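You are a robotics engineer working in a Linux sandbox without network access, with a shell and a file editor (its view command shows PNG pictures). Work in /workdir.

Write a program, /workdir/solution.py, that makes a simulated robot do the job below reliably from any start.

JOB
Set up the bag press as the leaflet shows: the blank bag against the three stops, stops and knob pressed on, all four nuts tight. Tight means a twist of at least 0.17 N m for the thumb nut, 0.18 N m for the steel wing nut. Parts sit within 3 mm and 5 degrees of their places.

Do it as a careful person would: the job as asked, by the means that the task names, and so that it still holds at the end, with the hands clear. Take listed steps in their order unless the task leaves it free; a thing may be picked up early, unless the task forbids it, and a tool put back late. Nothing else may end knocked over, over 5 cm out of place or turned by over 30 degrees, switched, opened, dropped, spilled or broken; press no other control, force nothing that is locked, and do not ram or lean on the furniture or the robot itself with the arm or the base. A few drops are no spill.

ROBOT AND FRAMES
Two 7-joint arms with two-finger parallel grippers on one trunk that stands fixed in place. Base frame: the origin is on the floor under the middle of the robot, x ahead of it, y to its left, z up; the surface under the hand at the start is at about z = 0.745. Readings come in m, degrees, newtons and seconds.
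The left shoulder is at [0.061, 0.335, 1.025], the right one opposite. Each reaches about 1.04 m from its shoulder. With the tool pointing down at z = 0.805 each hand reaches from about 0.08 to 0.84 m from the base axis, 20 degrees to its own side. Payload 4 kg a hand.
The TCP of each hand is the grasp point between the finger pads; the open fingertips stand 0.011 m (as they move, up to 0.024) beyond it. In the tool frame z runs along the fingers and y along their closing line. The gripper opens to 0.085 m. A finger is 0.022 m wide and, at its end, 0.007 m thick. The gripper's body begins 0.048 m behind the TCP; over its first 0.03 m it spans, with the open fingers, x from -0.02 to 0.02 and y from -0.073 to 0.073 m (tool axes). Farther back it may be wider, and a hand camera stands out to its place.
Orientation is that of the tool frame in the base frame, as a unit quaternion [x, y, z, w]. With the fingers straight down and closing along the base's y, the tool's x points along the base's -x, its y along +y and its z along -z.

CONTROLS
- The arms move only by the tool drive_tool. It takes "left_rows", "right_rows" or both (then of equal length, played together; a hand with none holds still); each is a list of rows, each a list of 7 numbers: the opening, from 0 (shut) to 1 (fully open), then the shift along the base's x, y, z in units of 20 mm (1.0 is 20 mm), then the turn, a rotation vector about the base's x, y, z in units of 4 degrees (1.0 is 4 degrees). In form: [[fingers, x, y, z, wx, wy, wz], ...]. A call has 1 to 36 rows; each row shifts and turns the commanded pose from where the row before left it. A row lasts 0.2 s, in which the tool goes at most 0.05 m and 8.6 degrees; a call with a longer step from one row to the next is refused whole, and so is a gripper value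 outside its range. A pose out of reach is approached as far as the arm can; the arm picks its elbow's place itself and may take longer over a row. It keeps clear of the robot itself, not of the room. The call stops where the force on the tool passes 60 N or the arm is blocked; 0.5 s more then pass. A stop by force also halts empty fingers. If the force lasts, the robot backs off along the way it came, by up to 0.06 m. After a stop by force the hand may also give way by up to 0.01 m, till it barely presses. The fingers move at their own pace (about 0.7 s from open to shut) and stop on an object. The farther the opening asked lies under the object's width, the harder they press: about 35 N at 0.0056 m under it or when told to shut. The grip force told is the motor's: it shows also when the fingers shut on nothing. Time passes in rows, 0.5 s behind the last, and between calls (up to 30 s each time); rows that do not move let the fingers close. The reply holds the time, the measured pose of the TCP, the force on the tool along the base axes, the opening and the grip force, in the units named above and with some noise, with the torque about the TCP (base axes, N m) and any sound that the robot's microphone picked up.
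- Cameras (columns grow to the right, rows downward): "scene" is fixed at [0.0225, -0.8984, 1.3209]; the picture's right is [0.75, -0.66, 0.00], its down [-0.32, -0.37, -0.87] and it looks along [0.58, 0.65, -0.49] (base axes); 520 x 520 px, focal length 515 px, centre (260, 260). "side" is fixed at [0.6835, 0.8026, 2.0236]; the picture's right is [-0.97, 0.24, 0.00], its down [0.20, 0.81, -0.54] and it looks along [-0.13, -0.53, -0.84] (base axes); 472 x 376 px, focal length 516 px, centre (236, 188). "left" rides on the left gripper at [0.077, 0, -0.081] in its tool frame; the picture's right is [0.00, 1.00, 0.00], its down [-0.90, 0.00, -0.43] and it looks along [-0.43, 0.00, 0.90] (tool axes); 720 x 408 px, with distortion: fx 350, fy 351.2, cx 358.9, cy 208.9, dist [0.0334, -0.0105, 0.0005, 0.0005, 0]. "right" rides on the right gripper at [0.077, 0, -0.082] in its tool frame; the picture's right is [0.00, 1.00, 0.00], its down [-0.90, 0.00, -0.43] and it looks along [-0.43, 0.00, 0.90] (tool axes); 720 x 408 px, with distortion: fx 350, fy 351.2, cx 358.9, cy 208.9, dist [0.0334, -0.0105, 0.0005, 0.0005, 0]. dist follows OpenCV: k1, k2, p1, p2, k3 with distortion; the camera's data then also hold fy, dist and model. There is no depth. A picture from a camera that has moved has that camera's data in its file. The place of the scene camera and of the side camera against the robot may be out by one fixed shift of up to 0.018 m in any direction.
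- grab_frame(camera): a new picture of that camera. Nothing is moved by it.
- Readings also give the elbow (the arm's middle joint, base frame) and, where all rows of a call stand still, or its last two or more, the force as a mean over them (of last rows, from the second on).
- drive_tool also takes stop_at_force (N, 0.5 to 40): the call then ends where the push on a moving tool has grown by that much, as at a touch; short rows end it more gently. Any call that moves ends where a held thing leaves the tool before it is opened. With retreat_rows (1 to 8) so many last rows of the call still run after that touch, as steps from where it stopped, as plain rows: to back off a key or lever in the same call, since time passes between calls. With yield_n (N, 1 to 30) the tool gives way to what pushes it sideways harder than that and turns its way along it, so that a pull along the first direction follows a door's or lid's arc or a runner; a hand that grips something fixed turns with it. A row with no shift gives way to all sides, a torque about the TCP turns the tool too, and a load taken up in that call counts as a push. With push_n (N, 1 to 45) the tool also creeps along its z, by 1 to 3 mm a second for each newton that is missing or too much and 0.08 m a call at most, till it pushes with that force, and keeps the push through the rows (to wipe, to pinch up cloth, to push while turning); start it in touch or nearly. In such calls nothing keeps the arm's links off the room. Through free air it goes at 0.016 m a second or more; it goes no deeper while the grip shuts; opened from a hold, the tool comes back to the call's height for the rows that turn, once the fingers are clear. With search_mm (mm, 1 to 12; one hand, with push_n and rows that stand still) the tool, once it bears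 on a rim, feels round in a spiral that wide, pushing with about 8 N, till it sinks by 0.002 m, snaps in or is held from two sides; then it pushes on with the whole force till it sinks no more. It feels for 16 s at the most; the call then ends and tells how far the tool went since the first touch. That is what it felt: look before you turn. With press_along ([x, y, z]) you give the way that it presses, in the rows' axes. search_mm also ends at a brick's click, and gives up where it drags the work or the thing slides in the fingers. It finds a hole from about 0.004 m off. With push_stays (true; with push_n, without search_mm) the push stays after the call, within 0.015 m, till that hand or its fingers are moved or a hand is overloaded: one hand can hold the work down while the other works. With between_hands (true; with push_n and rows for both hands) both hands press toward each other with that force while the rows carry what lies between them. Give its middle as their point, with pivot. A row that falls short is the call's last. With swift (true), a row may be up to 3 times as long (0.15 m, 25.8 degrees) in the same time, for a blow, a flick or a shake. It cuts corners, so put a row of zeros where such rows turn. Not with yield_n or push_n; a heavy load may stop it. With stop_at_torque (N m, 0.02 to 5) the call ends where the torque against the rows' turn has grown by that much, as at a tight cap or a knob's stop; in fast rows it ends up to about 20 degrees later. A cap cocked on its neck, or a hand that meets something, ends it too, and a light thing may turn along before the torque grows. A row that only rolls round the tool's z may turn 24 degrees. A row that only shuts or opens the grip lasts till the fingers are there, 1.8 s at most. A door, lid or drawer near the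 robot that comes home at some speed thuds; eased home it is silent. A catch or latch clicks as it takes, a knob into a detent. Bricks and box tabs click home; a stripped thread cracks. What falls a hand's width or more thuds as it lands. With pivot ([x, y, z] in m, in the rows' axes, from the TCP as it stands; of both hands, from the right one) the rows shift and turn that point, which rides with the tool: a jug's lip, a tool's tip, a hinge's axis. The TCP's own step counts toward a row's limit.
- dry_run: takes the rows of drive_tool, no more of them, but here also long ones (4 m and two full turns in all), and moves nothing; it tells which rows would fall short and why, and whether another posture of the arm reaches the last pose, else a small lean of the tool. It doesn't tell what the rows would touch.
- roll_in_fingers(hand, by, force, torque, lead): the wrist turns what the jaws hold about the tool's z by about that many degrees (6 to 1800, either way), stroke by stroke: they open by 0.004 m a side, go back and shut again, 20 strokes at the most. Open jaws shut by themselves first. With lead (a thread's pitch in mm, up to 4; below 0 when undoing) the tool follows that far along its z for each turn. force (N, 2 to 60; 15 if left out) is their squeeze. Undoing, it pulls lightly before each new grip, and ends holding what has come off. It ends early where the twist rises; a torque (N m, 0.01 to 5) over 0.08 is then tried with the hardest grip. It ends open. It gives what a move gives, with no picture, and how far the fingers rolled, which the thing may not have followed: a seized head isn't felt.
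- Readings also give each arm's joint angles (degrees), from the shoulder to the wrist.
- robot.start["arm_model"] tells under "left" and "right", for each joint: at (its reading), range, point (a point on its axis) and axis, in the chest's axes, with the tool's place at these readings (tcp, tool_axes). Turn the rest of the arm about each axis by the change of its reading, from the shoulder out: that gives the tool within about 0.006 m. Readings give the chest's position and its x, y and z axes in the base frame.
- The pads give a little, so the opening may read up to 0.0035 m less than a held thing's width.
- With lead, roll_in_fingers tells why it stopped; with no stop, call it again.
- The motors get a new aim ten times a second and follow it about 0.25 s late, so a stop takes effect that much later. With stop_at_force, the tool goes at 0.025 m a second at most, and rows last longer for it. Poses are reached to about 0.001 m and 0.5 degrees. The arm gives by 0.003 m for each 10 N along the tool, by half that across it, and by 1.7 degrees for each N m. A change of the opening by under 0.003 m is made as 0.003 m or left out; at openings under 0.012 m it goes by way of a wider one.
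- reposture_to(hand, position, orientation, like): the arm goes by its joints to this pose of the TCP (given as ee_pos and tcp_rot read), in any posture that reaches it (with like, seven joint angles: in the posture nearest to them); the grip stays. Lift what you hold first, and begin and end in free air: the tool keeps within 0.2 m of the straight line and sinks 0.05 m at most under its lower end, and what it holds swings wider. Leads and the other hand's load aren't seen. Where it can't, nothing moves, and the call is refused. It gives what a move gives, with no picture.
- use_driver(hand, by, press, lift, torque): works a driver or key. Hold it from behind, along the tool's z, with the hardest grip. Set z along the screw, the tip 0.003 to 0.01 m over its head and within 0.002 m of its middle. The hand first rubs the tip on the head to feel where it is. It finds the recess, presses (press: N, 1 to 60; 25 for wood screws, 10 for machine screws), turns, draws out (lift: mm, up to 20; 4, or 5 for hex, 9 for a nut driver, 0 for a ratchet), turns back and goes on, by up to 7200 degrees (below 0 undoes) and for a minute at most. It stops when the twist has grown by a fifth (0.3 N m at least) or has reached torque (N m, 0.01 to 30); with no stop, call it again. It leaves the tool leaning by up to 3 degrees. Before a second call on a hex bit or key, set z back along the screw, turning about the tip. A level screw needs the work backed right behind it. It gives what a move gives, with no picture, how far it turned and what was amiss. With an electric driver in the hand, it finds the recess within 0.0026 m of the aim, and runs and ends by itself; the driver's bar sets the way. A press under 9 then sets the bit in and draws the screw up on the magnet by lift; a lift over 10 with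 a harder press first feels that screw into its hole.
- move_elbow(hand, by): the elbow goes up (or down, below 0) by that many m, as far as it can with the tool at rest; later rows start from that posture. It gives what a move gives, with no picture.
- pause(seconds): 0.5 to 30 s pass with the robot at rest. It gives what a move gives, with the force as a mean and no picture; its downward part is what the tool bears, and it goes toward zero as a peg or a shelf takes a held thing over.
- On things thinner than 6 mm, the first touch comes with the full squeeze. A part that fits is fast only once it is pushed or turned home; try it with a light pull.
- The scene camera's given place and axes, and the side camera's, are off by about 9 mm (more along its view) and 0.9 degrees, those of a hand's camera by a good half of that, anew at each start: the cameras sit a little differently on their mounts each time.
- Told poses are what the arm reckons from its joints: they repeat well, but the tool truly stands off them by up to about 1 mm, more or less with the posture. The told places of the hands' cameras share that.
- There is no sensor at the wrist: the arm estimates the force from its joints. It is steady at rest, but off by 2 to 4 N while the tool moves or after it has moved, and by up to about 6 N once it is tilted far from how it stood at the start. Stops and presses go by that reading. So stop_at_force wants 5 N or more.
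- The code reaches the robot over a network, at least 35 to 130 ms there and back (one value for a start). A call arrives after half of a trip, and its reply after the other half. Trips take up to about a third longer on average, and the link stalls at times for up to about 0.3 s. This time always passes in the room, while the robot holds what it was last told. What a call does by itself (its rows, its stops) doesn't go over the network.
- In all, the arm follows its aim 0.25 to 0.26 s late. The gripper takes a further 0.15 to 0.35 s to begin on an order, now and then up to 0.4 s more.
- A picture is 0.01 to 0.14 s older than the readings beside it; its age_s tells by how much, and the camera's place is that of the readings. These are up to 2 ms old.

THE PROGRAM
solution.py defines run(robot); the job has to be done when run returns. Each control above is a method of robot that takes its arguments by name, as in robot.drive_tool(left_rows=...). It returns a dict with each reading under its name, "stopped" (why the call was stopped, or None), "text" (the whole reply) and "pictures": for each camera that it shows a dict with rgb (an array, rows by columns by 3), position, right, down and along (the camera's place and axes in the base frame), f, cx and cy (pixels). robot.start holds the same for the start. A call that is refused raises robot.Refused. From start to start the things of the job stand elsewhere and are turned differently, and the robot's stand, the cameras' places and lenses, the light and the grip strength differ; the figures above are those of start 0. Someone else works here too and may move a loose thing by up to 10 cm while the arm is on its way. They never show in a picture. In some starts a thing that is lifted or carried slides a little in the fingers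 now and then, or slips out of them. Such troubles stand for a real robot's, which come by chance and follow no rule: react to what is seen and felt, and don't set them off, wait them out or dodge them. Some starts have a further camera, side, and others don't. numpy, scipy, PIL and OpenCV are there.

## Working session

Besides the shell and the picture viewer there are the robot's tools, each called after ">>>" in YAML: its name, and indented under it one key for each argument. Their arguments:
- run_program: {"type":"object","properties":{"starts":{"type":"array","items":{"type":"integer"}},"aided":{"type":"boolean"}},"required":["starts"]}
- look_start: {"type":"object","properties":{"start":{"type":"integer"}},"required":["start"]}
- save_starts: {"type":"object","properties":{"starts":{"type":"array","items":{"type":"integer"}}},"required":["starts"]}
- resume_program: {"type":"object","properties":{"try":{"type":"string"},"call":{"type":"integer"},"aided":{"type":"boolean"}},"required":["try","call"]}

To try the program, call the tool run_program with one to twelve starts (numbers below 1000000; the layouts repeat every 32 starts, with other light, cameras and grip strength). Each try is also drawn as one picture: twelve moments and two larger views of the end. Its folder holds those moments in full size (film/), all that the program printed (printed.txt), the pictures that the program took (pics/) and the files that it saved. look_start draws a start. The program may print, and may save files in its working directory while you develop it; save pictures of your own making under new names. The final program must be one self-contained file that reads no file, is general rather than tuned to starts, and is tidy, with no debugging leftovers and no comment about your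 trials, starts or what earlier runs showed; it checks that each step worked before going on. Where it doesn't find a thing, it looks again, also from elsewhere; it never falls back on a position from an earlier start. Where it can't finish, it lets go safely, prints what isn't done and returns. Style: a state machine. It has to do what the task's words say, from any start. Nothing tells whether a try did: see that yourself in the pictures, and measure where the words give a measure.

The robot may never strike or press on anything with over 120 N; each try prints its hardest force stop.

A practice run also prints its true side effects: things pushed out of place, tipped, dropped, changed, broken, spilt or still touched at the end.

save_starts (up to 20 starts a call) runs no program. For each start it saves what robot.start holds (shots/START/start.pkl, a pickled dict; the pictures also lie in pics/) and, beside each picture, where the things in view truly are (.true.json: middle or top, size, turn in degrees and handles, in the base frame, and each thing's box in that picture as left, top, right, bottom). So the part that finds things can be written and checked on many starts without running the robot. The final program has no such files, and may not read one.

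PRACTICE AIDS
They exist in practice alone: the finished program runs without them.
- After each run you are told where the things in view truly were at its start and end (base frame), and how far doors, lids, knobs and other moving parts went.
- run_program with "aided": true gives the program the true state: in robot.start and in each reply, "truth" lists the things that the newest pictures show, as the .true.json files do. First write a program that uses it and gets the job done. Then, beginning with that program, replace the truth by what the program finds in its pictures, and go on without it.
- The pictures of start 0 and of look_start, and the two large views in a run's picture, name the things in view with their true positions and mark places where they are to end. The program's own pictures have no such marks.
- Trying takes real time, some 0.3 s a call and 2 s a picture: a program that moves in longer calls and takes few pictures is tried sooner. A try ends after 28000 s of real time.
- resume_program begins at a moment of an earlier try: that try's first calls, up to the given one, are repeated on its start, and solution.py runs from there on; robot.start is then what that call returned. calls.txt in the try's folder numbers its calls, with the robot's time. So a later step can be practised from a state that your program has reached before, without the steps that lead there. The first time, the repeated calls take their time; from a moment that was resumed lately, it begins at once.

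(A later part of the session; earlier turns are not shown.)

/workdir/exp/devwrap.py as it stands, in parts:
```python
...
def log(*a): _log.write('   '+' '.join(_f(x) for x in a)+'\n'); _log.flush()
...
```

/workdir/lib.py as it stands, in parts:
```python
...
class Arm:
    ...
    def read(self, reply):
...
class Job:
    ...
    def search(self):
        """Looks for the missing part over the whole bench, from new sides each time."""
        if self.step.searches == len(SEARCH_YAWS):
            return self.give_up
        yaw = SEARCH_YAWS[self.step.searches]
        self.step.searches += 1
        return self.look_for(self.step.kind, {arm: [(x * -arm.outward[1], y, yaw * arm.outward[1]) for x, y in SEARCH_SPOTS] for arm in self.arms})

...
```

```bash
cd /workdir && grep -n "" runs/055_start336/log.txt | sed -n '290,436p' | cut -c1-220
```

```text
290:   pregrasp [0.219 0.351 0.001] [0 -0 -0.096] (150.3 186.9) 0.792
291:   gripped 0.056 0.056 [-0.352 -0.644 -0.345]
292:carry keeper #354 t691 v56 right
293:   held ([-0.504 -0.014 -0.001] [-0 0.004 0]) ([0.395 -0.01 -1.18] [-0.01 0.544 0.01]) (0.789 0.832)
294:   base [0 0.465 0] 0.975
295:seat keeper #356 t696 v58 right
296:   seat [0.253 -0.076 1.432] [0.128 0.107 0.29] [1.5 0.5 0.4] stopped in row 15 (right hand): the force on the t
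297:fasten keeper #361 t707 v58 right
298:check keeper #361 t707 v58 right
299:   in place [0.229 -0.274 0.962] [3.1 0.174 0.283] 0.8 0.907
300:choose thumb nut #365 t711 v59 right
301:inspect thumb nut #365 t711 v59 right
302:   move_elbow 0.014
303:   inspect thumb nut ([-0.972 -1.182 0.556] [0.567 -0.212 0.754] 3.0 0 1.323)
304:plan thumb nut #371 t725 v60 left
305:   transfer left final 0.793 w 23.4 pick [0.565 -0.209 0.783] -57.0 [-8.4 -5.5 0] put [0.765 0.137 0.831] -0.436 [-0.076 -10.0 0]
306:grasp thumb nut #371 t725 v60 left
307:   pregrasp [0.526 0.135 0] [0 0 -0.007] (85.0 100.2) 0.823
308:   gripped 0.024 0.023 [0.265 0.07 0.378]
309:carry thumb nut #377 t734 v61 left
310:   held ([-1.615 -0.005 -0.001] [-0 -0 -0]) ([-1.813 -0.013 0.134] [-0.001 -0.724 -0]) (0.827 0.829)
311:   base [0 -1.381 0] 0.989
312:seat thumb nut #379 t739 v63 left
313:   seat [-0.046 -0.394 9.6] [0.03 0.016 0.094] [0.1 -0.1 0.2] stopped in row 9 (left hand): the force on the too
314:   seat [-1.546 1.506 4.5] [-0.503 -0.553 -0.413] [1.9 -0.7 1.1] stopped in row 2 (left hand): it sank and bears ag
315:fasten thumb nut #385 t755 v63 left
316:screw_thumb_nut thumb nut #385 t755 v63 left
317:   strokes left -16 54.3 -25.7 4.5
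318:   stroke 4.5 [-0.548 0.219 -0.133] [-0.5 -0.7 1.2] [22.4]
319:   stroke 4.3 [-0.448 0.319 0.189] [0.6 -1 0.5] [23.1]
320:   stroke 4.1 [-0.548 0.419 0.111] [0.9 -0.3 0.8] [24.0]
321:   stroke 3.9 [-0.548 0.319 0.133] [0.8 -0.3 0.5] [24.0]
322:   MISS [-0.848 -7.3 -0.844] [-0.43 0.054 -0.292] [3.0 -7.8 0.1] 
323:   stroke 3.7 [-0.848 -7.3 -0.844] [3.0 -7.8 0.1] [22.4]
324:   MISS [1.552 -7.9 0.878] [-0.727 -0.593 -0.09] [5.8 -10.3 -0.3] 
325:   stroke 3.4 [1.552 -7.9 0.878] [5.8 -10.3 -0.3] [24.0]
326:   MISS [0.852 -7.4 -0.2] [-0.723 -0.577 -0.065] [8.1 -7.7 1.3] 
327:   stroke 3.2 [0.852 -7.4 -0.2] [8.1 -7.7 1.3] [21.9]
328:   MISS [-0.548 -6.4 -0.278] [-0.249 -0.104 -0.147] [3.3 -8.3 -0.1] 
329:   stroke 3.0 [-0.548 -6.4 -0.278] [3.3 -8.3 -0.1] [22.4]
330:   MISS [-0.248 -6.5 0.045] [-0.436 -0.41 -0.151] [0.3 -5.6 2.1] 
331:   stroke 2.8 [-0.248 -6.5 0.045] [0.3 -5.6 2.1] [22.4]
332:   MISS [-0.548 -6.3 0.467] [-0.469 -0.186 -0.421] [2.6 -6.7 -0.5] 
333:   stroke 2.5 [-0.548 -6.3 0.467] [2.6 -6.7 -0.5] [22.4]
334:   MISS [-0.748 -6.3 0.189] [-0.265 -0.1 -0.036] [2.1 -6.6 -0.7] 
335:   stroke 2.3 [-0.748 -6.3 0.189] [2.1 -6.6 -0.7] [22.4]
336:   MISS [0.352 -6.7 -0.189] [-0.408 -0.433 -0.398] [4.0 -7.2 0.7] 
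337:   stroke 2.1 [0.352 -6.7 -0.189] [4.0 -7.2 0.7] [23.1]
338:   MISS [0.352 -6.7 0.433] [-0.453 -0.19 -0.531] [4.4 -8.9 0.6] 
339:   stroke 1.874 [0.352 -6.7 0.433] [4.4 -8.9 0.6] [24.0]
340:   MISS [0.152 -6.5 0.256] [-0.41 -0.3 -0.155] [3.7 -7.4 -0.3] 
341:   stroke 1.652 [0.152 -6.5 0.256] [3.7 -7.4 -0.3] [23.6]
342:   MISS [0.552 -6.6 -0.022] [-0.383 -0.322 -0.402] [2.3 -7.6 0.1] 
343:   stroke 1.43 [0.552 -6.6 -0.022] [2.3 -7.6 0.1] [21.9]
344:   MISS [-0.548 -5.7 -0.2] [-0.471 -0.053 -0.178] [1.6 -6.4 0.1] 
345:   stroke 1.208 [-0.548 -5.7 -0.2] [1.6 -6.4 0.1] [22.4]
346:   MISS [0.351 -3.6 0.622] [-0.202 -0.143 -0.057] [0.3 -7.2 -0.2] 
347:   MISS [0.192 -4.1 0.422] [-0.522 -0.325 -0.1] [1.7 -8.4 1.4] 
348:   MISS [-0.011 -5.1 0.422] [-0.368 -0.18 -0.219] [0.4 -6.8 1.1] 
349:   MISS [-0.148 -5.9 0.422] [-0.385 -0.189 -0.159] [1 -6.7 -0.2] 
350:   stroke 0.986 [-0.148 -5.9 0.422] [1 -6.7 -0.2] [23.1 23.1 23.1 23.1 23.1]
351:   MISS [0.851 -3.1 0.745] [-0.21 -0.257 0.056] [5.0 -4.7 0.7] 
352:   MISS [0.792 -4.1 0.745] [-0.295 -0.332 -0.068] [4.8 -5.5 0.2] 
353:   MISS [0.389 -5.2 0.645] [-0.287 -0.191 0.022] [4.1 -6.6 0.1] 
354:   MISS [0.052 -6.2 0.545] [-0.275 -0.214 -0.143] [3.3 -7.9 0.1] 
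355:   stroke 0.763 [0.052 -6.2 0.545] [3.3 -7.9 0.1] [24.0 24.0 24.0 24.0 24.0]
356:   MISS [0.292 -3.8 -0.133] [-0.162 -0.223 -0.166] [4.5 -6.3 0.8] 
357:   MISS [-0.011 -4.9 -0.133] [-0.189 -0.318 0.039] [4.4 -7.1 0.6] 
358:   MISS [-0.348 -5.8 -0.233] [-0.331 -0.318 0.082] [2.9 -6.9 0.5] 
359:   stroke 0.541 [-0.348 -5.8 -0.233] [2.9 -6.9 0.5] [24.0 24.0 24.0 24.0 24.0]
360:   MISS [0.092 -4.0 0.089] [0.127 -0.345 0.223] [3.7 -5.6 1.4] 
361:   MISS [-0.111 -5.0 0.089] [-0.108 -0.328 0.28] [2.5 -6.0 1.1] 
362:   MISS [-0.648 -5.8 0.189] [-0.341 -0.432 -0.025] [1.9 -6.6 0.8] 
363:   stroke 0.319 [-0.648 -5.8 0.189] [1.9 -6.6 0.8] [22.4 22.4 22.4 22.4 22.4]
364:   MISS [-0.349 -3.1 0.611] [-0.315 -0.15 -0.072] [2.0 -4.1 0.9] 
365:   MISS [-0.408 -3.8 0.511] [-0.42 -0.198 0.033] [1.6 -6.2 0.4] 
366:   MISS [-0.611 -4.7 0.511] [-0.288 -0.076 0.132] [2.5 -6.3 0.8] 
367:   MISS [-1.048 -5.4 0.511] [-0.543 -0.153 0.158] [2.1 -6.8 1.3] 
368:   stroke 0.097 [-1.048 -5.4 0.511] [2.1 -6.8 1.3] [22.8 22.4 22.4 22.4 22.4]
369:   MISS [0.192 -3.8 -0.292] [-0.311 -0.331 0.046] [4.0 -5.3 -0.1] 
370:   MISS [-0.211 -4.7 -0.292] [-0.394 -0.52 0.478] [4.0 -5.4 0.2] 
371:   MISS [-1.548 -4.9 0.008] [-0.387 -0.056 0.084] [1.6 -6.7 -0.2] 
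372:   stroke -0.126 [-1.548 -4.9 0.008] [1.6 -6.7 -0.2] [23.6 23.6 23.1 23.1 22.4]
373:   MISS [-0.549 -2.9 0.608] [-0.274 -0.505 0.627] [3.4 -5.0 1.6] 
374:   MISS [-0.808 -3.7 0.208] [-0.338 -0.201 0.276] [1.4 -5.0 0.2] 
375:   MISS [-1.111 -4.6 0.208] [-0.365 -0.295 0.474] [3.6 -5.2 1.7] 
376:   MISS [-1.148 -5.1 0.408] [-0.358 -0.295 0.328] [2.9 -5.9 0.4] 
377:   stroke -0.348 [-1.148 -5.1 0.408] [2.9 -5.9 0.4] [23.6 23.1 23.1 23.1 23.1]
378:   MISS [-0.749 -2.9 0.308] [-0.023 -0.375 0.434] [2.7 -4.6 0.9] 
379:   MISS [-0.708 -3.6 0.408] [-0.276 -0.316 0.632] [4.0 -4.4 1.2] 
380:   MISS [-0.811 -4.5 0.408] [-0.252 -0.31 0.49] [3.4 -5.4 1.1] 
381:   MISS [-1.248 -5.2 0.508] [-0.364 -0.177 0.546] [4.6 -6.7 1] 
382:   stroke -0.57 [-1.248 -5.2 0.508] [4.6 -6.7 1] [24.0 24.0 24.0 24.0 24.0]
383:   MISS [-1.53 -2.2 0.608] [0.158 -0.3 0.761] [2.1 -3.4 1.2] 
384:   MISS [-1.249 -2.8 0.608] [0.066 -0.24 0.556] [2.2 -4.4 0.6] 
385:   MISS [-1.208 -3.5 0.508] [-0.034 -0.324 0.551] [0.7 -5.5 1.8] 
386:   MISS [-1.411 -4.3 0.408] [-0.267 -0.422 0.492] [2.8 -7.0 1.5] 
387:   MISS [-1.748 -4.9 0.408] [-0.32 -0.42 0.679] [0.2 -7.2 0.6] 
388:   stroke -0.792 [-1.748 -4.9 0.408] [0.2 -7.2 0.6] [24.0 24.0 24.0 24.0 24.0]
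389:   MISS [-2.6 0.267 0.208] [-0.01 -0.355 0.888] [0.4 -1 0.4] 
390:   MISS [-1.43 -2.3 0.408] [0.158 -0.3 0.761] [3.8 -3.5 1.3] 
391:   MISS [-1.108 -3.3 0.108] [-0.124 -0.094 0.42] [3.4 -5.5 0.7] 
392:   MISS [-1.411 -4.2 0.208] [-0.139 -0.324 0.506] [3.4 -7.0 0.4] 
393:   MISS [-1.748 -4.9 0.108] [-0.415 -0.399 0.553] [2.0 -5.2 0.3] 
394:   stroke -1.014 [-1.748 -4.9 0.108] [2.0 -5.2 0.3] [22.4 22.4 22.4 22.4 22.4]
395:   MISS [-1.049 -2.7 0.308] [-0.322 -0.508 0.967] [3.4 -5.2 0.8] 
396:   MISS [-0.808 -3.2 0.508] [-0.356 -0.314 1.199] [4.1 -4.2 -0.4] 
397:   MISS [-1.311 -4.0 0.408] [-0.278 -0.405 1.423] [2.3 -5.8 0.1] 
398:   MISS [-3.4 -4.2 0.008] [-0.439 -0.144 1.125] [0.8 -5.6 0.7] 
399:   stroke -1.237 [-3.4 -4.2 0.008] [0.8 -5.6 0.7] [23.1 23.1 23.1 23.1 24.0]
400:   MISS [-2.4 -0.481 0.708] [-0.025 -0.006 0.943] [-0.5 -1.4 -0.8] 
401:check thumb nut #559 t1167 v63 left
402:   in place [-5.8 -3.4 -1.128] [0.13 -0.017 0.436] 0.806 0.885
403:   TROUBLE it does not sit at its place
404:recover thumb nut #563 t1170 v64 left
405:choose thumb nut #563 t1170 v64 left
406:track_plate thumb nut #563 t1170 v64 left
407:   plate [-2.8 -6.4 -0] 1.497 (1.091)
408:choose thumb nut #567 t1182 v64 left
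409:search_nearby thumb nut #567 t1182 v64 left
410:      plate's pins [-6.5 17.8 20.1] -88.9 0 0
411:      leaflet's easel [37.7 284.8 113.6] -89.9 0.125 0
412:      bag's stand [-322.8 170.9 -7.5] -90.0 0 0
413:      bag [-322.8 167.6 42.9] -90.0 93.2 0.93
414:      screen [-345.0 -58.7 -4.9] -68.2 0.184 0.897
415:      squeegee [242.8 128.4 14.3] -127.7 1.223 0.915
416:      holder [304.8 149.1 -9.7] 89.9 0.23 1.195
417:      jaw [343.8 -19.5 -13.6] -89.7 12.8 1.266
418:      knob [404.7 -184.0 -5.7] -7.5 2.4 1.153
419:      jaw [405.6 -20.5 -13.2] -90.0 13.2 1.236
420:      thumb nut [277.4 -92.4 -10.9] -4.6 0.953 1.219
421:      wing nut [471.0 -95.1 -16.1] 24.6 1.267 1.181
422:      wing nut [359.9 -66.1 -11.6] -81.6 92.1 0.999
423:      stop [-135.0 1.3 9.0] -88.9 0 1.169
424:      stop [-122.0 -68.2 9.0] -88.9 0 1.102
425:      stop [122.0 -68.2 9.0] -88.9 0 1.115
426:      rest [-83.0 -95.2 11.0] -88.9 0 1.3
427:      rest [83.0 -95.2 11.0] -88.9 0 1.25
428:      hinge block [-118.0 119.2 10.5] -88.9 0 1.36
429:      hinge block [118.0 119.2 10.5] -88.9 0 1.37
430:      hinge bar [0 93.0 22.0] -88.9 0 0.96
431:      keeper [-118.0 119.1 25.5] -88.9 0 1.32
432:      keeper [118.0 119.1 25.5] -88.9 0 1.218
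433:   plate [0.643 0.012 0.772] -88.9 hunches ()
434:choose thumb nut #575 t1198 v64 left
435:inspect thumb nut #575 t1198 v64 left
436:   inspect thumb nut ([-0.229 0.303 0.93] [0.556 -0.267 0.754] -7.5 0 1.334)
```

```bash
cd /workdir && grep -n -i -B2 -A2 "no way" runs/055_start336/calls.txt | cut -c1-260 | head -60; ls runs/055_start336 | grep jpg | sed -n 50,70p
```

```text
v050_pregrasp.jpg
v051_held.jpg
v052_base.jpg
v053_check.jpg
v054_inspect.jpg
v055_pregrasp.jpg
v056_held.jpg
v057_base.jpg
v058_check.jpg
v059_inspect.jpg
v060_pregrasp.jpg
v061_held.jpg
v062_base.jpg
v063_check.jpg
v064_inspect.jpg
v065_pregrasp.jpg
v066_held.jpg
v067_base.jpg
v068_inspect.jpg
v069_pregrasp.jpg
v070_held.jpg
```

```bash
cd /workdir && sed -n '383,410p' runs/055_start336/calls.txt | cut -c1-260; grep -n -B6 -A3 "no way" runs/055_start336/log.txt | cut -c1-200 | head -60; ls runs/055_start336 | grep -v jpg | grep -v pkl
```

```text
383 752.3 s drive_tool
384 753.6 s drive_tool
385 754.9 s drive_tool
386 758.8 s drive_tool
387 760.8 s drive_tool
388 762.7 s drive_tool
389 767.8 s drive_tool
390 769.1 s drive_tool
391 769.9 s drive_tool
392 775.0 s drive_tool
393 777.0 s drive_tool
394 782.0 s drive_tool
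395 783.2 s drive_tool
396 784.1 s drive_tool
397 789.3 s drive_tool
398 791.2 s drive_tool
399 796.3 s drive_tool
400 797.6 s drive_tool
401 798.4 s drive_tool
402 803.5 s drive_tool
403 804.8 s drive_tool
404 809.9 s drive_tool
405 811.1 s drive_tool
406 812.0 s drive_tool
407 817.1 s drive_tool
408 819.0 s drive_tool
409 824.1 s drive_tool
410 825.8 s drive_tool
244-   MISS [-50.3 -21.7 24.6] [0.127 2.3 2.8] [0.6 0.9 0.6] 
245-   go failed True None [0.05 0.022 -0.025]
246-   move_elbow 0.183
247-   MISS [-49.3 -21.7 24.0] [0.127 2.3 2.8] [-0.2 0.1 0.8] 
248-   go failed True None [0.049 0.022 -0.024]
249-   move_elbow 0.18
250:   REFUSED reposture_to it found no way there; nothing moved
251-recover keeper #322 t628 v54 right
252-choose keeper #322 t628 v54 right
253-inspect keeper #322 t628 v54 right
254-   MISS [-87.5 -0.978 59.7] [2.0 4.3 0.973] [-0.8 0 -0.7] 
255-   go failed True None [0.088 0.001 -0.06]
256-   move_elbow 0.215
257-   MISS [-85.5 0.922 57.8] [2.0 4.2 0.978] [-0.7 -0.7 0.8] 
258-   go failed True None [0.086 -0.001 -0.058]
259-   move_elbow 0.196
260:   REFUSED reposture_to it found no way there; nothing moved
261-recover keeper #327 t636 v54 right
262-choose keeper #327 t636 v54 right
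263-track_plate keeper #327 t636 v54 right
--
269-   MISS [-60.2 104.2 67.7] [0.045 4.8 15.6] [1.6 1.5 0.1] 
270-   go failed True None [0.06 -0.104 -0.068]
271-   move_elbow 0.173
272-   MISS [-58.4 102.3 65.9] [0.015 4.5 15.3] [1.1 0.6 -0.2] 
273-   go failed True None [0.058 -0.102 -0.066]
274-   move_elbow 0.162
275:   REFUSED reposture_to it found no way there; nothing moved
276-recover keeper #338 t654 v54 right
277-choose keeper #338 t654 v54 right
278-inspect keeper #338 t654 v54 right
calls.txt
film
film.png
log.txt
pics
printed.txt
solution.py
```

```bash
cd /workdir && grep -n "" runs/055_start335/log.txt | grep -n -i "plate \|TROUBLE\|MISS\|failed" | cut -c1-200 | head -60
```

```text
1:1:find_plate stop #0 t0 v1 
29:29:   plate [0.647 -0.028 0.772] -90.2 hunches ((0.81 black [469.6 -105.8]) (0.289 black [-146.2 142.7]))
41:41:   go failed True stopped in row 13 (left hand): the held thing left the tool [0.026 0.083 -0.011]
42:42:   TROUBLE it slipped out of the fingers
224:224:   MISS [0.278 0.618 4.9] [0.254 -0.023 -0.152] [0.8 2.5 1.5] 
379:379:   MISS [-3.7 1.469 4.8] [-0.324 -0.162 -0.14] [1.5 -0.5 0.7] 
380:380:   MISS [-26.3 2.1 -35.7] [-0.487 -0.485 -0.22] [1.6 -0.1 -0.8] 
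382:382:   go failed False None [-0.051 0.001 0.13]
510:510:   MISS [-3.6 4.0 1.641] [0.214 0.401 0.876] [-4.8 4.9 4.7] 
516:516:   MISS [-1.615 3.9 2.3] [0.219 0.05 0.332] [-3.6 6.1 0.2] 
518:518:   MISS [-2.9 3.1 1.635] [0.042 0.328 0.067] [-5.0 4.5 0.1] 
520:520:   MISS [-2.9 2.6 1.735] [-0.16 0.578 0.292] [-5.3 3.3 0.5] 
522:522:   MISS [-3.1 2.7 1.835] [-0.015 0.026 0.017] [-6.2 3.7 1.1] 
524:524:   MISS [-3.2 3.2 2.1] [-0.262 0.366 0.074] [-5.7 4.7 1.5] 
528:528:   MISS [-2.9 5.9 1.189] [0.432 0.133 0.52] [-6.5 8.4 1.5] 
530:530:   MISS [-2.5 6.2 1.389] [0.542 0.205 0.764] [-5.6 8.3 1] 
532:532:   MISS [-2.3 6.7 1.389] [0.431 -0.272 0.634] [-4.8 9.0 0] 
534:534:   MISS [-2.5 7.1 1.689] [0.708 -0.219 0.809] [-3.5 10.5 -0.4] 
536:536:   MISS [-2.4 7.7 1.889] [0.53 -0.151 0.771] [-3.0 11.8 -0.3] 
539:539:   MISS [2.8 -3.2 -0.411] [-0.092 -0.349 -0.16] [-0.9 2.0 -0.4] 
545:545:   MISS [-1.715 4.8 1.389] [0.315 0.269 0.555] [-0.2 7.5 0.6] 
550:550:   MISS [-2.2 6.0 1.589] [0.476 0.453 0.135] [-1.6 10.0 1.9] 
552:552:   MISS [-1.815 6.3 1.689] [0.262 0.19 0.405] [-2.3 10.2 1.1] 
554:554:   MISS [-1.615 6.5 1.889] [0.712 0.357 0.842] [-2.2 11.2 0.5] 
556:556:   MISS [-1.915 7.1 2.1] [0.683 0.079 0.784] [-2.5 10.7 2.0] 
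558:558:   MISS [-1.915 7.6 2.4] [0.638 -0.045 0.983] [-2.5 11.3 3.0] 
561:561:   MISS [3.1 -4.3 -1.169] [-0.405 -0.057 -0.165] [1.7 2.7 -0.4] 
567:567:   MISS [-3.0 4.1 3.1] [0.106 -0.017 0.234] [-5.4 5.5 2.3] 
569:569:   MISS [-3.0 3.7 1.831] [-0.1 -0.105 0.422] [-6.2 4.9 0.4] 
573:573:   MISS [-1.815 3.8 2.1] [0.295 -0.007 0.173] [-1.9 8.5 0] 
575:575:   MISS [-3.1 3.7 1.831] [0.297 0.235 0.083] [-1.9 7.2 -0.3] 
577:577:   MISS [-3.3 2.6 1.631] [0.31 0.477 -0.001] [-6.4 5.5 1.3] 
579:579:   MISS [-3.4 3.0 1.931] [0.078 0.635 0.107] [-6.1 6.6 1.8] 
581:581:   MISS [-3.5 3.6 2.2] [0.3 0.15 0.477] [-5.1 8.4 0.9] 
584:584:   MISS [2.1 -4.1 -0.257] [0.046 -0.337 -0.23] [0.7 1.1 -0.6] 
588:588:   MISS [1.285 -2.5 0.143] [0.027 0.19 -0.9] [1.6 1.5 -1] 
592:592:   TROUBLE it does not sit at its place
595:595:track_plate wing nut #944 t2032 v104 right
596:596:   plate [-0.73 -1.32 0] 0.086 (1.058)
608:608:   MISS [-5.1 8.1 -23.3] [0.642 1.788 -0.527] [1.3 7.0 -11.6] stops so far: 1
609:609:   go failed True None [0.005 -0.008 0.023]
611:611:   go failed True stopped in row 1 (left hand): the arm was blocked [0.003 -0.005 0.023]
614:614:   TROUBLE it slipped out of the fingers
617:617:track_plate wing nut #964 t2087 v107 left
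618:618:   plate [-62.4 8.6 0] 18.3 (0.19 1.047 1.046 0.817)
622:622:   TROUBLE it is not where it was seen
649:649:   plate [0.584 -0.021 0.772] -71.7 hunches ((0.229 white [28.7 78.2]) (0.324 white [-80.8 71.8]) (0.18 white [69.1 61.7]) (0.468 white [14.2 5.6]) (0.411 white [-55.1 6.4]) (0.306 white [47.8
702:702:   TROUBLE it has been moved
712:712:   TROUBLE the fingers did not shut on it
715:715:track_plate wing nut #1062 t2705 v112 right
716:716:   plate [-1.594 -2.2 0] 0.218 (1.085)
724:724:   MISS [0.942 -0.459 6.0] [0.162 0 -0.116] [-1.3 2.1 7.4] stops so far: 2
761:761:   TROUBLE it does not go down
782:782:   TROUBLE it does not go down
796:796:   go failed True stopped in row 5 (left hand): the held thing left the tool [0.024 -0.068 0.015]
797:797:   TROUBLE it slipped out of the fingers
```

```bash
cd /workdir && sed -n '490,660p' runs/055_start335/log.txt | cut -c1-200
```

```text
   stroke 4.6 97.7 -117.3 [0.585 -0.348 -0.059] [0.5 1.6 -0.9] [-0.12 -0.02 -0.23] 
      twist -0.02
   stroke 4.1 97.7 -117.3 [0.985 -0.748 0.341] [0.3 1.9 -0.1] [-0.26 -0.3 -0.27] 
      twist -0.05
   stroke 3.6 97.7 -117.3 [0.285 -0.548 -0.559] [1.7 2.3 0.3] [-0.09 0.2 -0.14] 
      twist 0.09
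   stroke 3.1 97.7 -117.3 [0.785 -0.448 0.441] [2.4 1.2 0.6] [0.03 0.09 -0.24] 
      twist 0.01
   stroke 2.6 97.7 -117.3 [0.885 -0.648 -0.459] [2.2 0.8 0] [0.05 0.13 -0.2] 
      twist 0
   stroke 2.1 97.7 -117.3 [1.385 -0.748 0.041] [2.0 0.8 -0.7] [-0.01 -0.03 -0.25] 
      twist -0.08
   stroke 1.561 97.7 -117.3 [0.785 0.052 -0.759] [2.9 1.5 -1.2] [0.12 0.2 -0.22] 
      twist 0.01
   stroke 1.061 97.7 -117.3 [-0.115 -0.448 0.041] [1 1.5 -0.5] [-0.05 -0.05 -0.21] 
      twist -0.01
   stroke 0.561 97.7 -64.5 [0 0 0] [0.3 1.2 -0.2] [0.01 0.24 -0.13] stopped in row 21 (right hand): the torque grew by the amoun
      on -0.3 0.021
      on -0.24 0.021
      on -0.17 0.021
   MISS [-3.6 4.0 1.641] [0.214 0.401 0.876] [-4.8 4.9 4.7] 
      on -0.29 0.012
   STOPPED stopped in row 1 (right hand): the held thing left the tool
      on -0.26 0.02
      twist 0.03
   stroke 0.166 135.5 96.2 [0 0 0] [-1.4 3.1 -1.3] [0.3 0.18 -0.15] stopped in row 6 (right hand): the torque grew by the amount
   MISS [-1.615 3.9 2.3] [0.219 0.05 0.332] [-3.6 6.1 0.2] 
      on -0.11 0.021
   MISS [-2.9 3.1 1.635] [0.042 0.328 0.067] [-5.0 4.5 0.1] 
      on -0.23 0.018
   MISS [-2.9 2.6 1.735] [-0.16 0.578 0.292] [-5.3 3.3 0.5] 
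      on -0.28 0.018
   MISS [-3.1 2.7 1.835] [-0.015 0.026 0.017] [-6.2 3.7 1.1] 
      on -0.02 0.018
   MISS [-3.2 3.2 2.1] [-0.262 0.366 0.074] [-5.7 4.7 1.5] 
      on -0.04 0.018
      twist 0.19
   stroke 0.112 116.2 96.1 [0 0 0] [-3.5 3.7 -0.2] [0.08 0.35 -0.19] stopped in row 5 (right hand): the torque grew by the amount
   MISS [-2.9 5.9 1.189] [0.432 0.133 0.52] [-6.5 8.4 1.5] 
      on -0.16 0.018
   MISS [-2.5 6.2 1.389] [0.542 0.205 0.764] [-5.6 8.3 1] 
      on -0.13 0.019
   MISS [-2.3 6.7 1.389] [0.431 -0.272 0.634] [-4.8 9.0 0] 
      on 0.02 0.02
   MISS [-2.5 7.1 1.689] [0.708 -0.219 0.809] [-3.5 10.5 -0.4] 
      on 0 0.019
   MISS [-2.4 7.7 1.889] [0.53 -0.151 0.771] [-3.0 11.8 -0.3] 
      on 0 0.019
      twist 0.22
   MISS [2.8 -3.2 -0.411] [-0.092 -0.349 -0.16] [-0.9 2.0 -0.4] 
   stroke 0.112 116.1 103.6 [0 0 0] [0.6 2.8 -0.7] [-0.11 0.02 -0.17] stopped in row 4 (right hand): the torque grew by the amount
   STOPPED stopped in row 1 (right hand): the held thing left the tool
      on -0.25 0.021
      on -0.2 0.02
      on -0.16 0.022
   MISS [-1.715 4.8 1.389] [0.315 0.269 0.555] [-0.2 7.5 0.6] 
      on 0.06 0.018
      on 0.38 0.025
      twist 0.46
   stroke 0.112 123.0 88.0 [0 0 0] [-0.8 4.8 0.8] [0.07 -0.02 -0.29] stopped in row 6 (right hand): the torque grew by the amount
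   MISS [-2.2 6.0 1.589] [0.476 0.453 0.135] [-1.6 10.0 1.9] 
      on -0.14 0.018
   MISS [-1.815 6.3 1.689] [0.262 0.19 0.405] [-2.3 10.2 1.1] 
      on -0.1 0.019
   MISS [-1.615 6.5 1.889] [0.712 0.357 0.842] [-2.2 11.2 0.5] 
      on 0.02 0.019
   MISS [-1.915 7.1 2.1] [0.683 0.079 0.784] [-2.5 10.7 2.0] 
      on 0.05 0.019
   MISS [-1.915 7.6 2.4] [0.638 -0.045 0.983] [-2.5 11.3 3.0] 
      on 0.04 0.019
      twist 0.24
   MISS [3.1 -4.3 -1.169] [-0.405 -0.057 -0.165] [1.7 2.7 -0.4] 
   stroke 0.07 108.0 92.0 [0 0 0] [2.0 3.8 -0.9] [-0.04 0.14 0.05] stopped in row 4 (right hand): the torque grew by the amount
      on 0.36 0.023
      on 0.26 0.023
   STOPPED stopped in row 1 (right hand): the held thing left the tool
      on -0.26 0.021
   MISS [-3.0 4.1 3.1] [0.106 -0.017 0.234] [-5.4 5.5 2.3] 
      on -0.23 0.013
   MISS [-3.0 3.7 1.831] [-0.1 -0.105 0.422] [-6.2 4.9 0.4] 
      on -0.26 0.018
      twist 0.04
   stroke 0.07 111.4 87.1 [0 0 0] [0.1 3.9 -1.5] [-0.09 -0.28 0.25] stopped in row 5 (right hand): the torque grew by the amount
   MISS [-1.815 3.8 2.1] [0.295 -0.007 0.173] [-1.9 8.5 0] 
      on -0.18 0.021
   MISS [-3.1 3.7 1.831] [0.297 0.235 0.083] [-1.9 7.2 -0.3] 
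      on -0.21 0.021
   MISS [-3.3 2.6 1.631] [0.31 0.477 -0.001] [-6.4 5.5 1.3] 
      on -0.12 0.019
   MISS [-3.4 3.0 1.931] [0.078 0.635 0.107] [-6.1 6.6 1.8] 
      on 0.05 0.019
   MISS [-3.5 3.6 2.2] [0.3 0.15 0.477] [-5.1 8.4 0.9] 
      on 0.12 0.018
      twist 0.33
   MISS [2.1 -4.1 -0.257] [0.046 -0.337 -0.23] [0.7 1.1 -0.6] 
   stroke 0.059 107.1 91.1 [0 0 0] [2.0 5.0 -0.7] [-0.06 0.07 0.28] stopped in row 4 (right hand): the torque grew by the amount
      on 0.52 0.023
      twist 0.76
   MISS [1.285 -2.5 0.143] [0.027 0.19 -0.9] [1.6 1.5 -1] 
check wing nut #939 t2026 v103 right
   move_elbow 0.039
   in place [1.225 -4.6 -0.412] [-0.146 -0.345 125.7] 0.696 0.876
   TROUBLE it does not sit at its place
recover wing nut #944 t2032 v104 right
choose wing nut #944 t2032 v104 right
track_plate wing nut #944 t2032 v104 right
   plate [-0.73 -1.32 0] 0.086 (1.058)
choose wing nut #948 t2044 v104 right
inspect wing nut #948 t2044 v104 right
   in place [3.9 -2.3 -0.933] [-1.266 -0.486 125.7] 0.687 0.746
   inspect wing nut ([1.952 1.112 -0.447] [0.751 0.024 0.803] 125.5 0 0.871)
plan wing nut #953 t2056 v106 left
   transfer left final 2.4 w 15.0 pick [0.747 0.029 0.832] -54.5 [-12.2 -8.7 0] put [0.741 0.026 0.832] 0.033 [0.009 -15.0 0]
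grasp wing nut #953 t2056 v106 left
   pregrasp [-0.071 -1.025 0] [-0 0 0.422] (100.0 136.8) 0.716
   gripped 0.015 0.015 [-0.067 -1.412 0.096]
   STOPPED stopped in row 4 (left hand): the arm was blocked
carry wing nut #959 t2074 v107 left
   MISS [-5.1 8.1 -23.3] [0.642 1.788 -0.527] [1.3 7.0 -11.6] stops so far: 1
   go failed True None [0.005 -0.008 0.023]
   STOPPED stopped in row 1 (left hand): the arm was blocked
   go failed True stopped in row 1 (left hand): the arm was blocked [0.003 -0.005 0.023]
   STOPPED stopped in row 3 (left hand): the held thing left the tool
   reposture_to None
   TROUBLE it slipped out of the fingers
recover wing nut #964 t2087 v107 left
choose wing nut #964 t2087 v107 left
track_plate wing nut #964 t2087 v107 left
   plate [-62.4 8.6 0] 18.3 (0.19 1.047 1.046 0.817)
choose wing nut #968 t2090 v107 left
inspect wing nut #968 t2090 v107 left
   inspect wing nut False
   TROUBLE it is not where it was seen
recover wing nut #972 t2116 v108 left
choose wing nut #972 t2116 v108 left
search_nearby wing nut #972 t2116 v108 left
      plate's pins [-6.5 17.8 20.1] -71.7 0 0
      leaflet's easel [154.6 311.4 113.4] -90.1 0.11 0
      squeegee [480.3 103.6 14.9] 107.7 0.908 0.892
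      holder [369.6 102.0 -9.3] 90.0 0.11 1.181
      knob [331.8 -197.1 -5.0] -1.783 2.0 1.159
      wing nut [464.6 -108.1 -11.3] 138.5 90.1 1.087
      stop [-135.0 1.3 9.0] -71.7 0 1.102
      stop [-122.0 -68.2 9.0] -71.7 0 1.101
      stop [122.0 -68.2 9.0] -71.7 0 1.234
      rest [-83.0 -95.2 11.0] -71.7 0 1.238
      rest [83.0 -95.2 11.0] -71.7 0 1.155
      hinge block [-118.0 119.2 10.5] -71.7 0 1.343
      hinge block [118.0 119.2 10.5] -71.7 0 1.322
      hinge bar [-0.526 90.6 22.0] -71.7 0 1.188
      keeper [-118.0 119.0 25.5] -71.7 0 1.273
      keeper [118.0 119.0 25.5] -71.7 0 1.314
      thumb nut [-118.0 121.8 38.0] -71.7 0 1.229
      thumb nut [118.0 121.8 38.0] -71.7 0 1.297
      bag's stand [-224.9 309.7 -7.5] -90.1 0 0
      bag [19.5 -1.2 0.5] -71.7 0 1.049
      screen [-0.528 -2.7 17.5] -71.7 0 0.972
      jaw [-55.5 94.6 23.0] -71.7 0 1.289
      jaw [54.5 94.6 23.0] -71.7 0 1.28
   plate [0.584 -0.021 0.772] -71.7 hunches ((0.229 white [28.7 78.2]) (0.324 white [-80.8 71.8]) (0.18 white [69.1 61.7]) (0.468 white [14.2 5.6]) (0.411 white [-55.1 6.4]) (0.306 white [47.8 7.1]) (
choose wing nut #980 t2161 v108 left
follow_hunch wing nut #980 t2161 v108 left
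   hunch [0.593 -0.032 0.783] None
choose wing nut #985 t2196 v108 right
follow_hunch wing nut #985 t2196 v108 right
   hunch [0.572 0.034 0.783] None
choose wing nut #990 t2234 v108 left
follow_hunch wing nut #990 t2234 v108 left
   hunch [0.626 0.079 0.803] None
choose wing nut #994 t2268 v108 left
follow_hunch wing nut #994 t2268 v108 left
```

View /workdir/runs/055_start335/film.png

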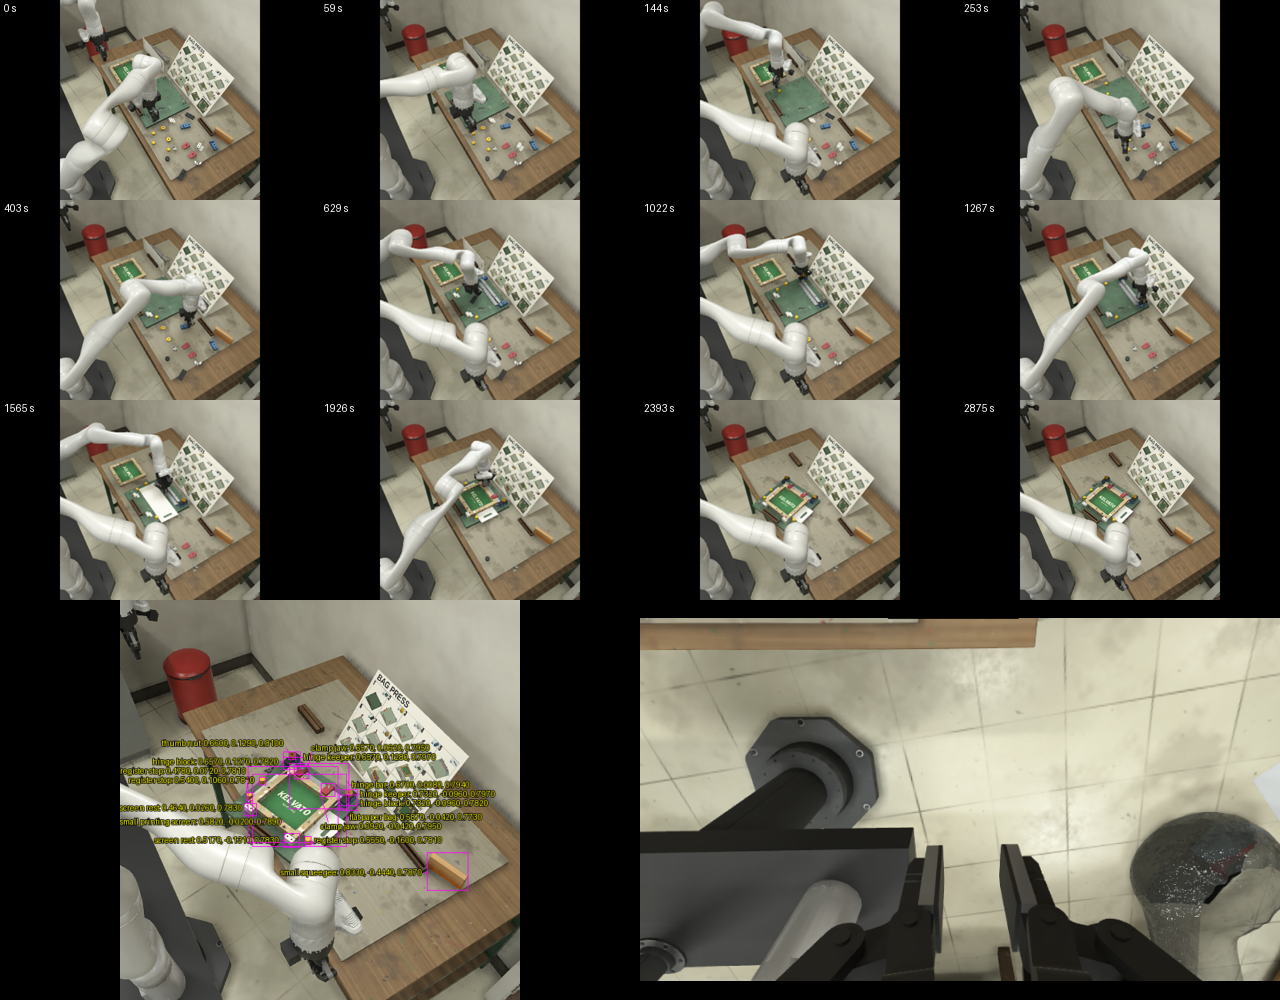

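```bash
cd /workdir && cat > tmp/lags.py <<'E'
import glob,re,numpy as np,sys
T=[];W=[]
for f in sorted(glob.glob('runs/0[45]*/log.txt')):
    L=open(f).read().split('\n'); cur=None
    for l in L:
        m=re.match(r'(\w+) (.*?) ?#(\d+)',l)
        if m:
            cur=None
            if m[1]=='screw_thumb_nut': cur=dict(f=f[5:17],call=m[3],lags=[],n=0); T.append(cur)
            if m[1]=='screw_wing_nut': cur=dict(f=f[5:17],call=m[3],lags=[],n=0,tw=[],stops=0); W.append(cur)
            continue
        if cur is None: continue
        if 'strokes' in l: cur['s']=l.split()[1:]
        m=re.search(r'(MISS|stroke [-\d. ]+) ?\[([-\d. e]+)\]',l)
        if m: cur['lags'].append(np.hypot(*map(float,m[2].split()[:2])))
        if 'stroke ' in l: cur['n']+=1
        if 'torque grew' in l: cur['stops']+=1
        if 'twist' in l and 'tw' in cur: cur['tw'].append(float(l.split()[-1]))
        if 'TROUBLE' in l: cur['tr']=l.strip()
print(len(T),np.percentile([max(t['lags']) for t in T if t['lags']],[10,50,75,90,95,99]))
for t in T:
    if t['lags'] and max(t['lags'])>2.8 or 'tr' in t: print(t['f'],t['call'],t.get('s'),t['n'],round(max(t['lags'],default=0),1),t.get('tr'))
print(len(W),np.percentile([max(t['lags']) for t in W if t['lags']],[10,50,75,90,95,99]))
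for t in W: print(t['f'],t['call'],t.get('s'),t['n'],t['stops'],round(max(t['lags'],default=0),1),t['tw'][-5:],t.get('tr',''))
E
./py tmp/lags.py
```

```text
53 [0.71109346 1.08716604 1.42677959 2.69617698 3.05138751 6.00521798]
040_start302 332 ['left', '-10', '58.2', '-21.8', '5.3'] 28 3.2 None
042_start321 443 ['right', '0', '177.1', '-142.9', '4.7'] 7 3.0 None
053_start320 335 ['left', '0', '129.5', '-10.5', '4.6'] 17 4.1 None
055_start334 388 ['left', '-10', '58.2', '-21.8', '5.8'] 28 2.9 None
055_start336 385 ['left', '-16', '54.3', '-25.7', '4.5'] 27 8.1 None
53 [ 0.55851143  1.08191404  1.77522083  3.85077783  7.34347244 11.07812789]
040_start291 701 ['right', '0', '191.6', '-128.4', '6.5'] 13 2 0.8 [0.03, 0.03, 0.02, 0.62, 0.82] 
040_start291 814 ['right', '0', '183.2', '-136.8', '6.8'] 13 2 1.6 [0.14, 0.07, 0.07, 0.47, 0.38] 
040_start292 1046 ['right', '0', '192.4', '-127.6', '4.1'] 13 2 3.9 [0.04, 0.02, 0.03, 0.54, 0.61] 
040_start292 1155 ['right', '0', '182.4', '-137.6', '6.5'] 13 2 0.8 [0.03, 0.0, 0.02, 0.58, 0.67] 
040_start298 629 ['right', '4', '195.0', '-125.0', '5.6'] 13 2 0.9 [0.03, 0.02, 0.03, 0.55, 0.67] 
040_start298 738 ['right', '0', '187.1', '-132.9', '5.6'] 13 2 1.1 [-0.06, -0.02, 0.01, 0.51, 0.65] 
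040_start299 786 ['right', '8', '184.3', '-135.7', '6.7'] 13 2 1.2 [0.04, 0.02, 0.03, 0.77, 0.51] 
040_start299 912 ['right', '4', '176.2', '-143.8', '6.4'] 14 2 0.9 [0.02, 0.02, 0.05, 0.55, 0.88] 
040_start302 817 ['left', '4', '143.0', '-177.0', '6.2'] 14 2 1.1 [0.01, 0.01, 0.03, 0.48, 0.52] 
040_start302 917 ['right', '12', '186.9', '-133.1', '6.4'] 14 3 6.9 [0.07, 0.02, 0.13, 0.37, 0.6] 
040_start303 842 ['right', '12', '187.6', '-132.4', '6.1'] 15 4 13.6 [0.07, 0.57, 0.15, 0.63, 0.68] 
040_start303 970 ['right', '4', '179.9', '-140.1', '6.4'] 15 3 0.7 [0.0, 0.02, 0.04, 0.71, 1.08] 
040_start319 644 ['right', '0', '193.8', '-126.2', '5.9'] 13 2 0.7 [0.02, 0.02, 0.01, 0.48, 0.41] 
040_start319 737 ['right', '0', '184.9', '-135.1', '5.8'] 13 2 1.8 [-0.23, -0.14, 0.02, 0.48, 0.82] 
042_start321 649 ['right', '0', '191.5', '-128.5', '4.2'] 13 2 2.4 [0.02, 0.07, 0.03, 0.33, 0.55] 
042_start321 761 ['right', '0', '183.1', '-136.9', '5.5'] 13 2 0.9 [0.03, 0.02, 0.03, 0.72, 0.51] 
042_start325 611 ['right', '0', '187.7', '-132.3', '6.0'] 15 5 1.0 [0.03, 0.44, 0.04, 0.84, 0.84] 
042_start325 761 ['right', '0', '178.7', '-141.3', '4.9'] 15 3 0.6 [-0.01, 0.04, 0.01, 0.86, 0.62] 
042_start326 923 ['right', '0', '191.3', '-128.7', '9.0'] 13 2 1.9 [-0.02, -0.06, -0.07, 0.43, 0.49] 
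042_start326 1032 ['right', '0', '182.9', '-137.1', '6.6'] 13 2 0.8 [0.01, 0.02, 0.01, 0.69, 0.79] 
042_start327 671 ['right', '4', '195.0', '-125.0', '6.1'] 15 4 0.8 [0.01, 0.55, 0.24, 0.47, 0.38] 
042_start327 804 ['right', '0', '187.1', '-132.9', '6.4'] 13 2 0.5 [0.04, 0.02, 0.04, 0.47, 0.33] 
042_start328 742 ['right', '0', '193.7', '-126.3', '6.5'] 13 2 0.4 [0.04, 0.01, 0.03, 0.43, 0.68] 
042_start328 891 ['right', '0', '184.8', '-135.2', '6.7'] 13 2 0.6 [-0.03, 0.01, 0.03, 0.45, 0.54] 
042_start329 704 ['right', '0', '191.5', '-128.5', '6.9'] 13 2 0.5 [0.02, 0.02, 0.02, 0.55, 0.99] 
042_start329 833 ['right', '0', '183.0', '-137.0', '5.4'] 13 2 0.7 [0.04, 0.03, 0.03, 0.52, 0.6] 
053_start320 838 ['left', '0', '134.1', '-185.9', '6.2'] 14 2 0.5 [0.02, 0.01, 0.03, 0.74, 0.44] 
053_start323 622 ['right', '0', '191.6', '-128.4', '5.8'] 15 4 2.7 [0.07, 0.02, 0.02, 0.98, 0.93] 
053_start323 752 ['right', '0', '183.4', '-136.6', '9.0'] 29 1 1.2 [0.01, 0.0, -0.01, -0.09, -0.07] TROUBLE it does not get tight
053_start323 1198 ['right', '0', '183.1', '-136.9', '5.8'] 14 3 0.9 [-0.02, 0.15, 0.02, 0.7, 0.73] 
053_start324 683 ['right', '0', '192.6', '-127.4', '6.0'] 14 3 4.7 [0.03, 0.04, 0.09, 0.48, 0.64] 
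053_start324 803 ['right', '0', '182.4', '-137.6', '6.7'] 13 2 2.2 [-0.15, 0.03, 0.02, 0.35, 0.54] 
053_start330 606 ['right', '4', '194.9', '-125.1', '6.8'] 14 3 1.2 [0.02, -0.01, -0.06, 0.56, 0.66] 
053_start330 728 ['right', '0', '187.0', '-133.0', '6.7'] 13 2 0.6 [0.03, 0.03, 0.03, 0.6, 0.7] 
053_start331 793 ['right', '8', '184.3', '-135.7', '6.6'] 16 4 2.7 [0.49, 0.15, 0.0, 0.36, 0.32] 
053_start331 957 ['right', '4', '176.1', '-143.9', '6.4'] 14 2 1.8 [0.03, 0.01, 0.03, 0.37, 0.43] 
053_start332 679 ['right', '0', '191.5', '-128.5', '6.4'] 14 3 0.7 [0.03, 0.03, 0.02, 0.48, 1.04] 
053_start333 636 ['right', '0', '187.9', '-132.1', '6.8'] 13 2 0.9 [0.01, 0.03, 0.02, 0.34, 0.78] 
053_start333 752 ['right', '0', '178.9', '-141.1', '6.9'] 14 2 0.8 [0.05, 0.01, -0.01, 0.33, 0.46] 
054_start320 832 ['right', '4', '189.6', '-130.4', '5.9'] 13 2 1.1 [-0.06, 0.09, 0.0, 0.41, 0.71] 
054_start320 975 ['right', '0', '181.4', '-138.6', '6.4'] 13 3 1.1 [0.01, 0.04, 0.04, 0.46, 0.46] 
055_start334 913 ['left', '4', '143.1', '-176.9', '6.6'] 14 2 0.5 [0.03, 0.03, 0.02, 0.45, 0.81] 
055_start334 1012 ['right', '12', '187.0', '-133.0', '6.4'] 23 11 8.7 [0.04, 0.08, -0.18, -0.15, -0.01] TROUBLE the wings lie across the fingers
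055_start334 1187 ['left', '12', '134.8', '-185.2', '0'] 2 2 3.7 [0.58, 0.48] 
055_start335 812 ['right', '12', '187.7', '-132.3', '6.3'] 19 8 8.1 [0.46, 0.24, 0.04, 0.33, 0.76] 
055_start337 713 ['left', '0', '137.8', '-182.2', '6.6'] 14 2 1.5 [0.0, -0.07, 0.02, 0.45, 0.61] 
055_start337 843 ['right', '0', '185.1', '-134.9', '6.9'] 15 4 1.1 [0.01, 0.31, 0.24, 0.37, 0.79] 
055_start338 652 ['right', '0', '185.9', '-134.1', '6.9'] 14 3 1.2 [-0.01, 0.13, -0.09, 0.62, 0.5] 
055_start338 771 ['right', '0', '177.3', '-142.7', '6.6'] 15 3 0.6 [0.02, 0.02, 0.25, 0.75, 0.87] 
055_start339 617 ['right', '0', '197.3', '-122.7', '5.0'] 13 2 3.2 [0.03, 0.03, 0.02, 0.39, 0.57] 
055_start339 728 ['right', '0', '189.1', '-130.9', '6.5'] 13 2 1.2 [0.02, 0.03, 0.02, 0.37, 0.37] 
055_start340 616 ['right', '0', '200.5', '-119.5', '6.4'] 13 2 0.7 [0.03, 0.04, 0.03, 0.33, 0.33] 
055_start340 729 ['right', '0', '193.0', '-127.0', '6.3'] 13 2 1.1 [0.02, 0.01, 0.03, 0.5, 0.54] 
```

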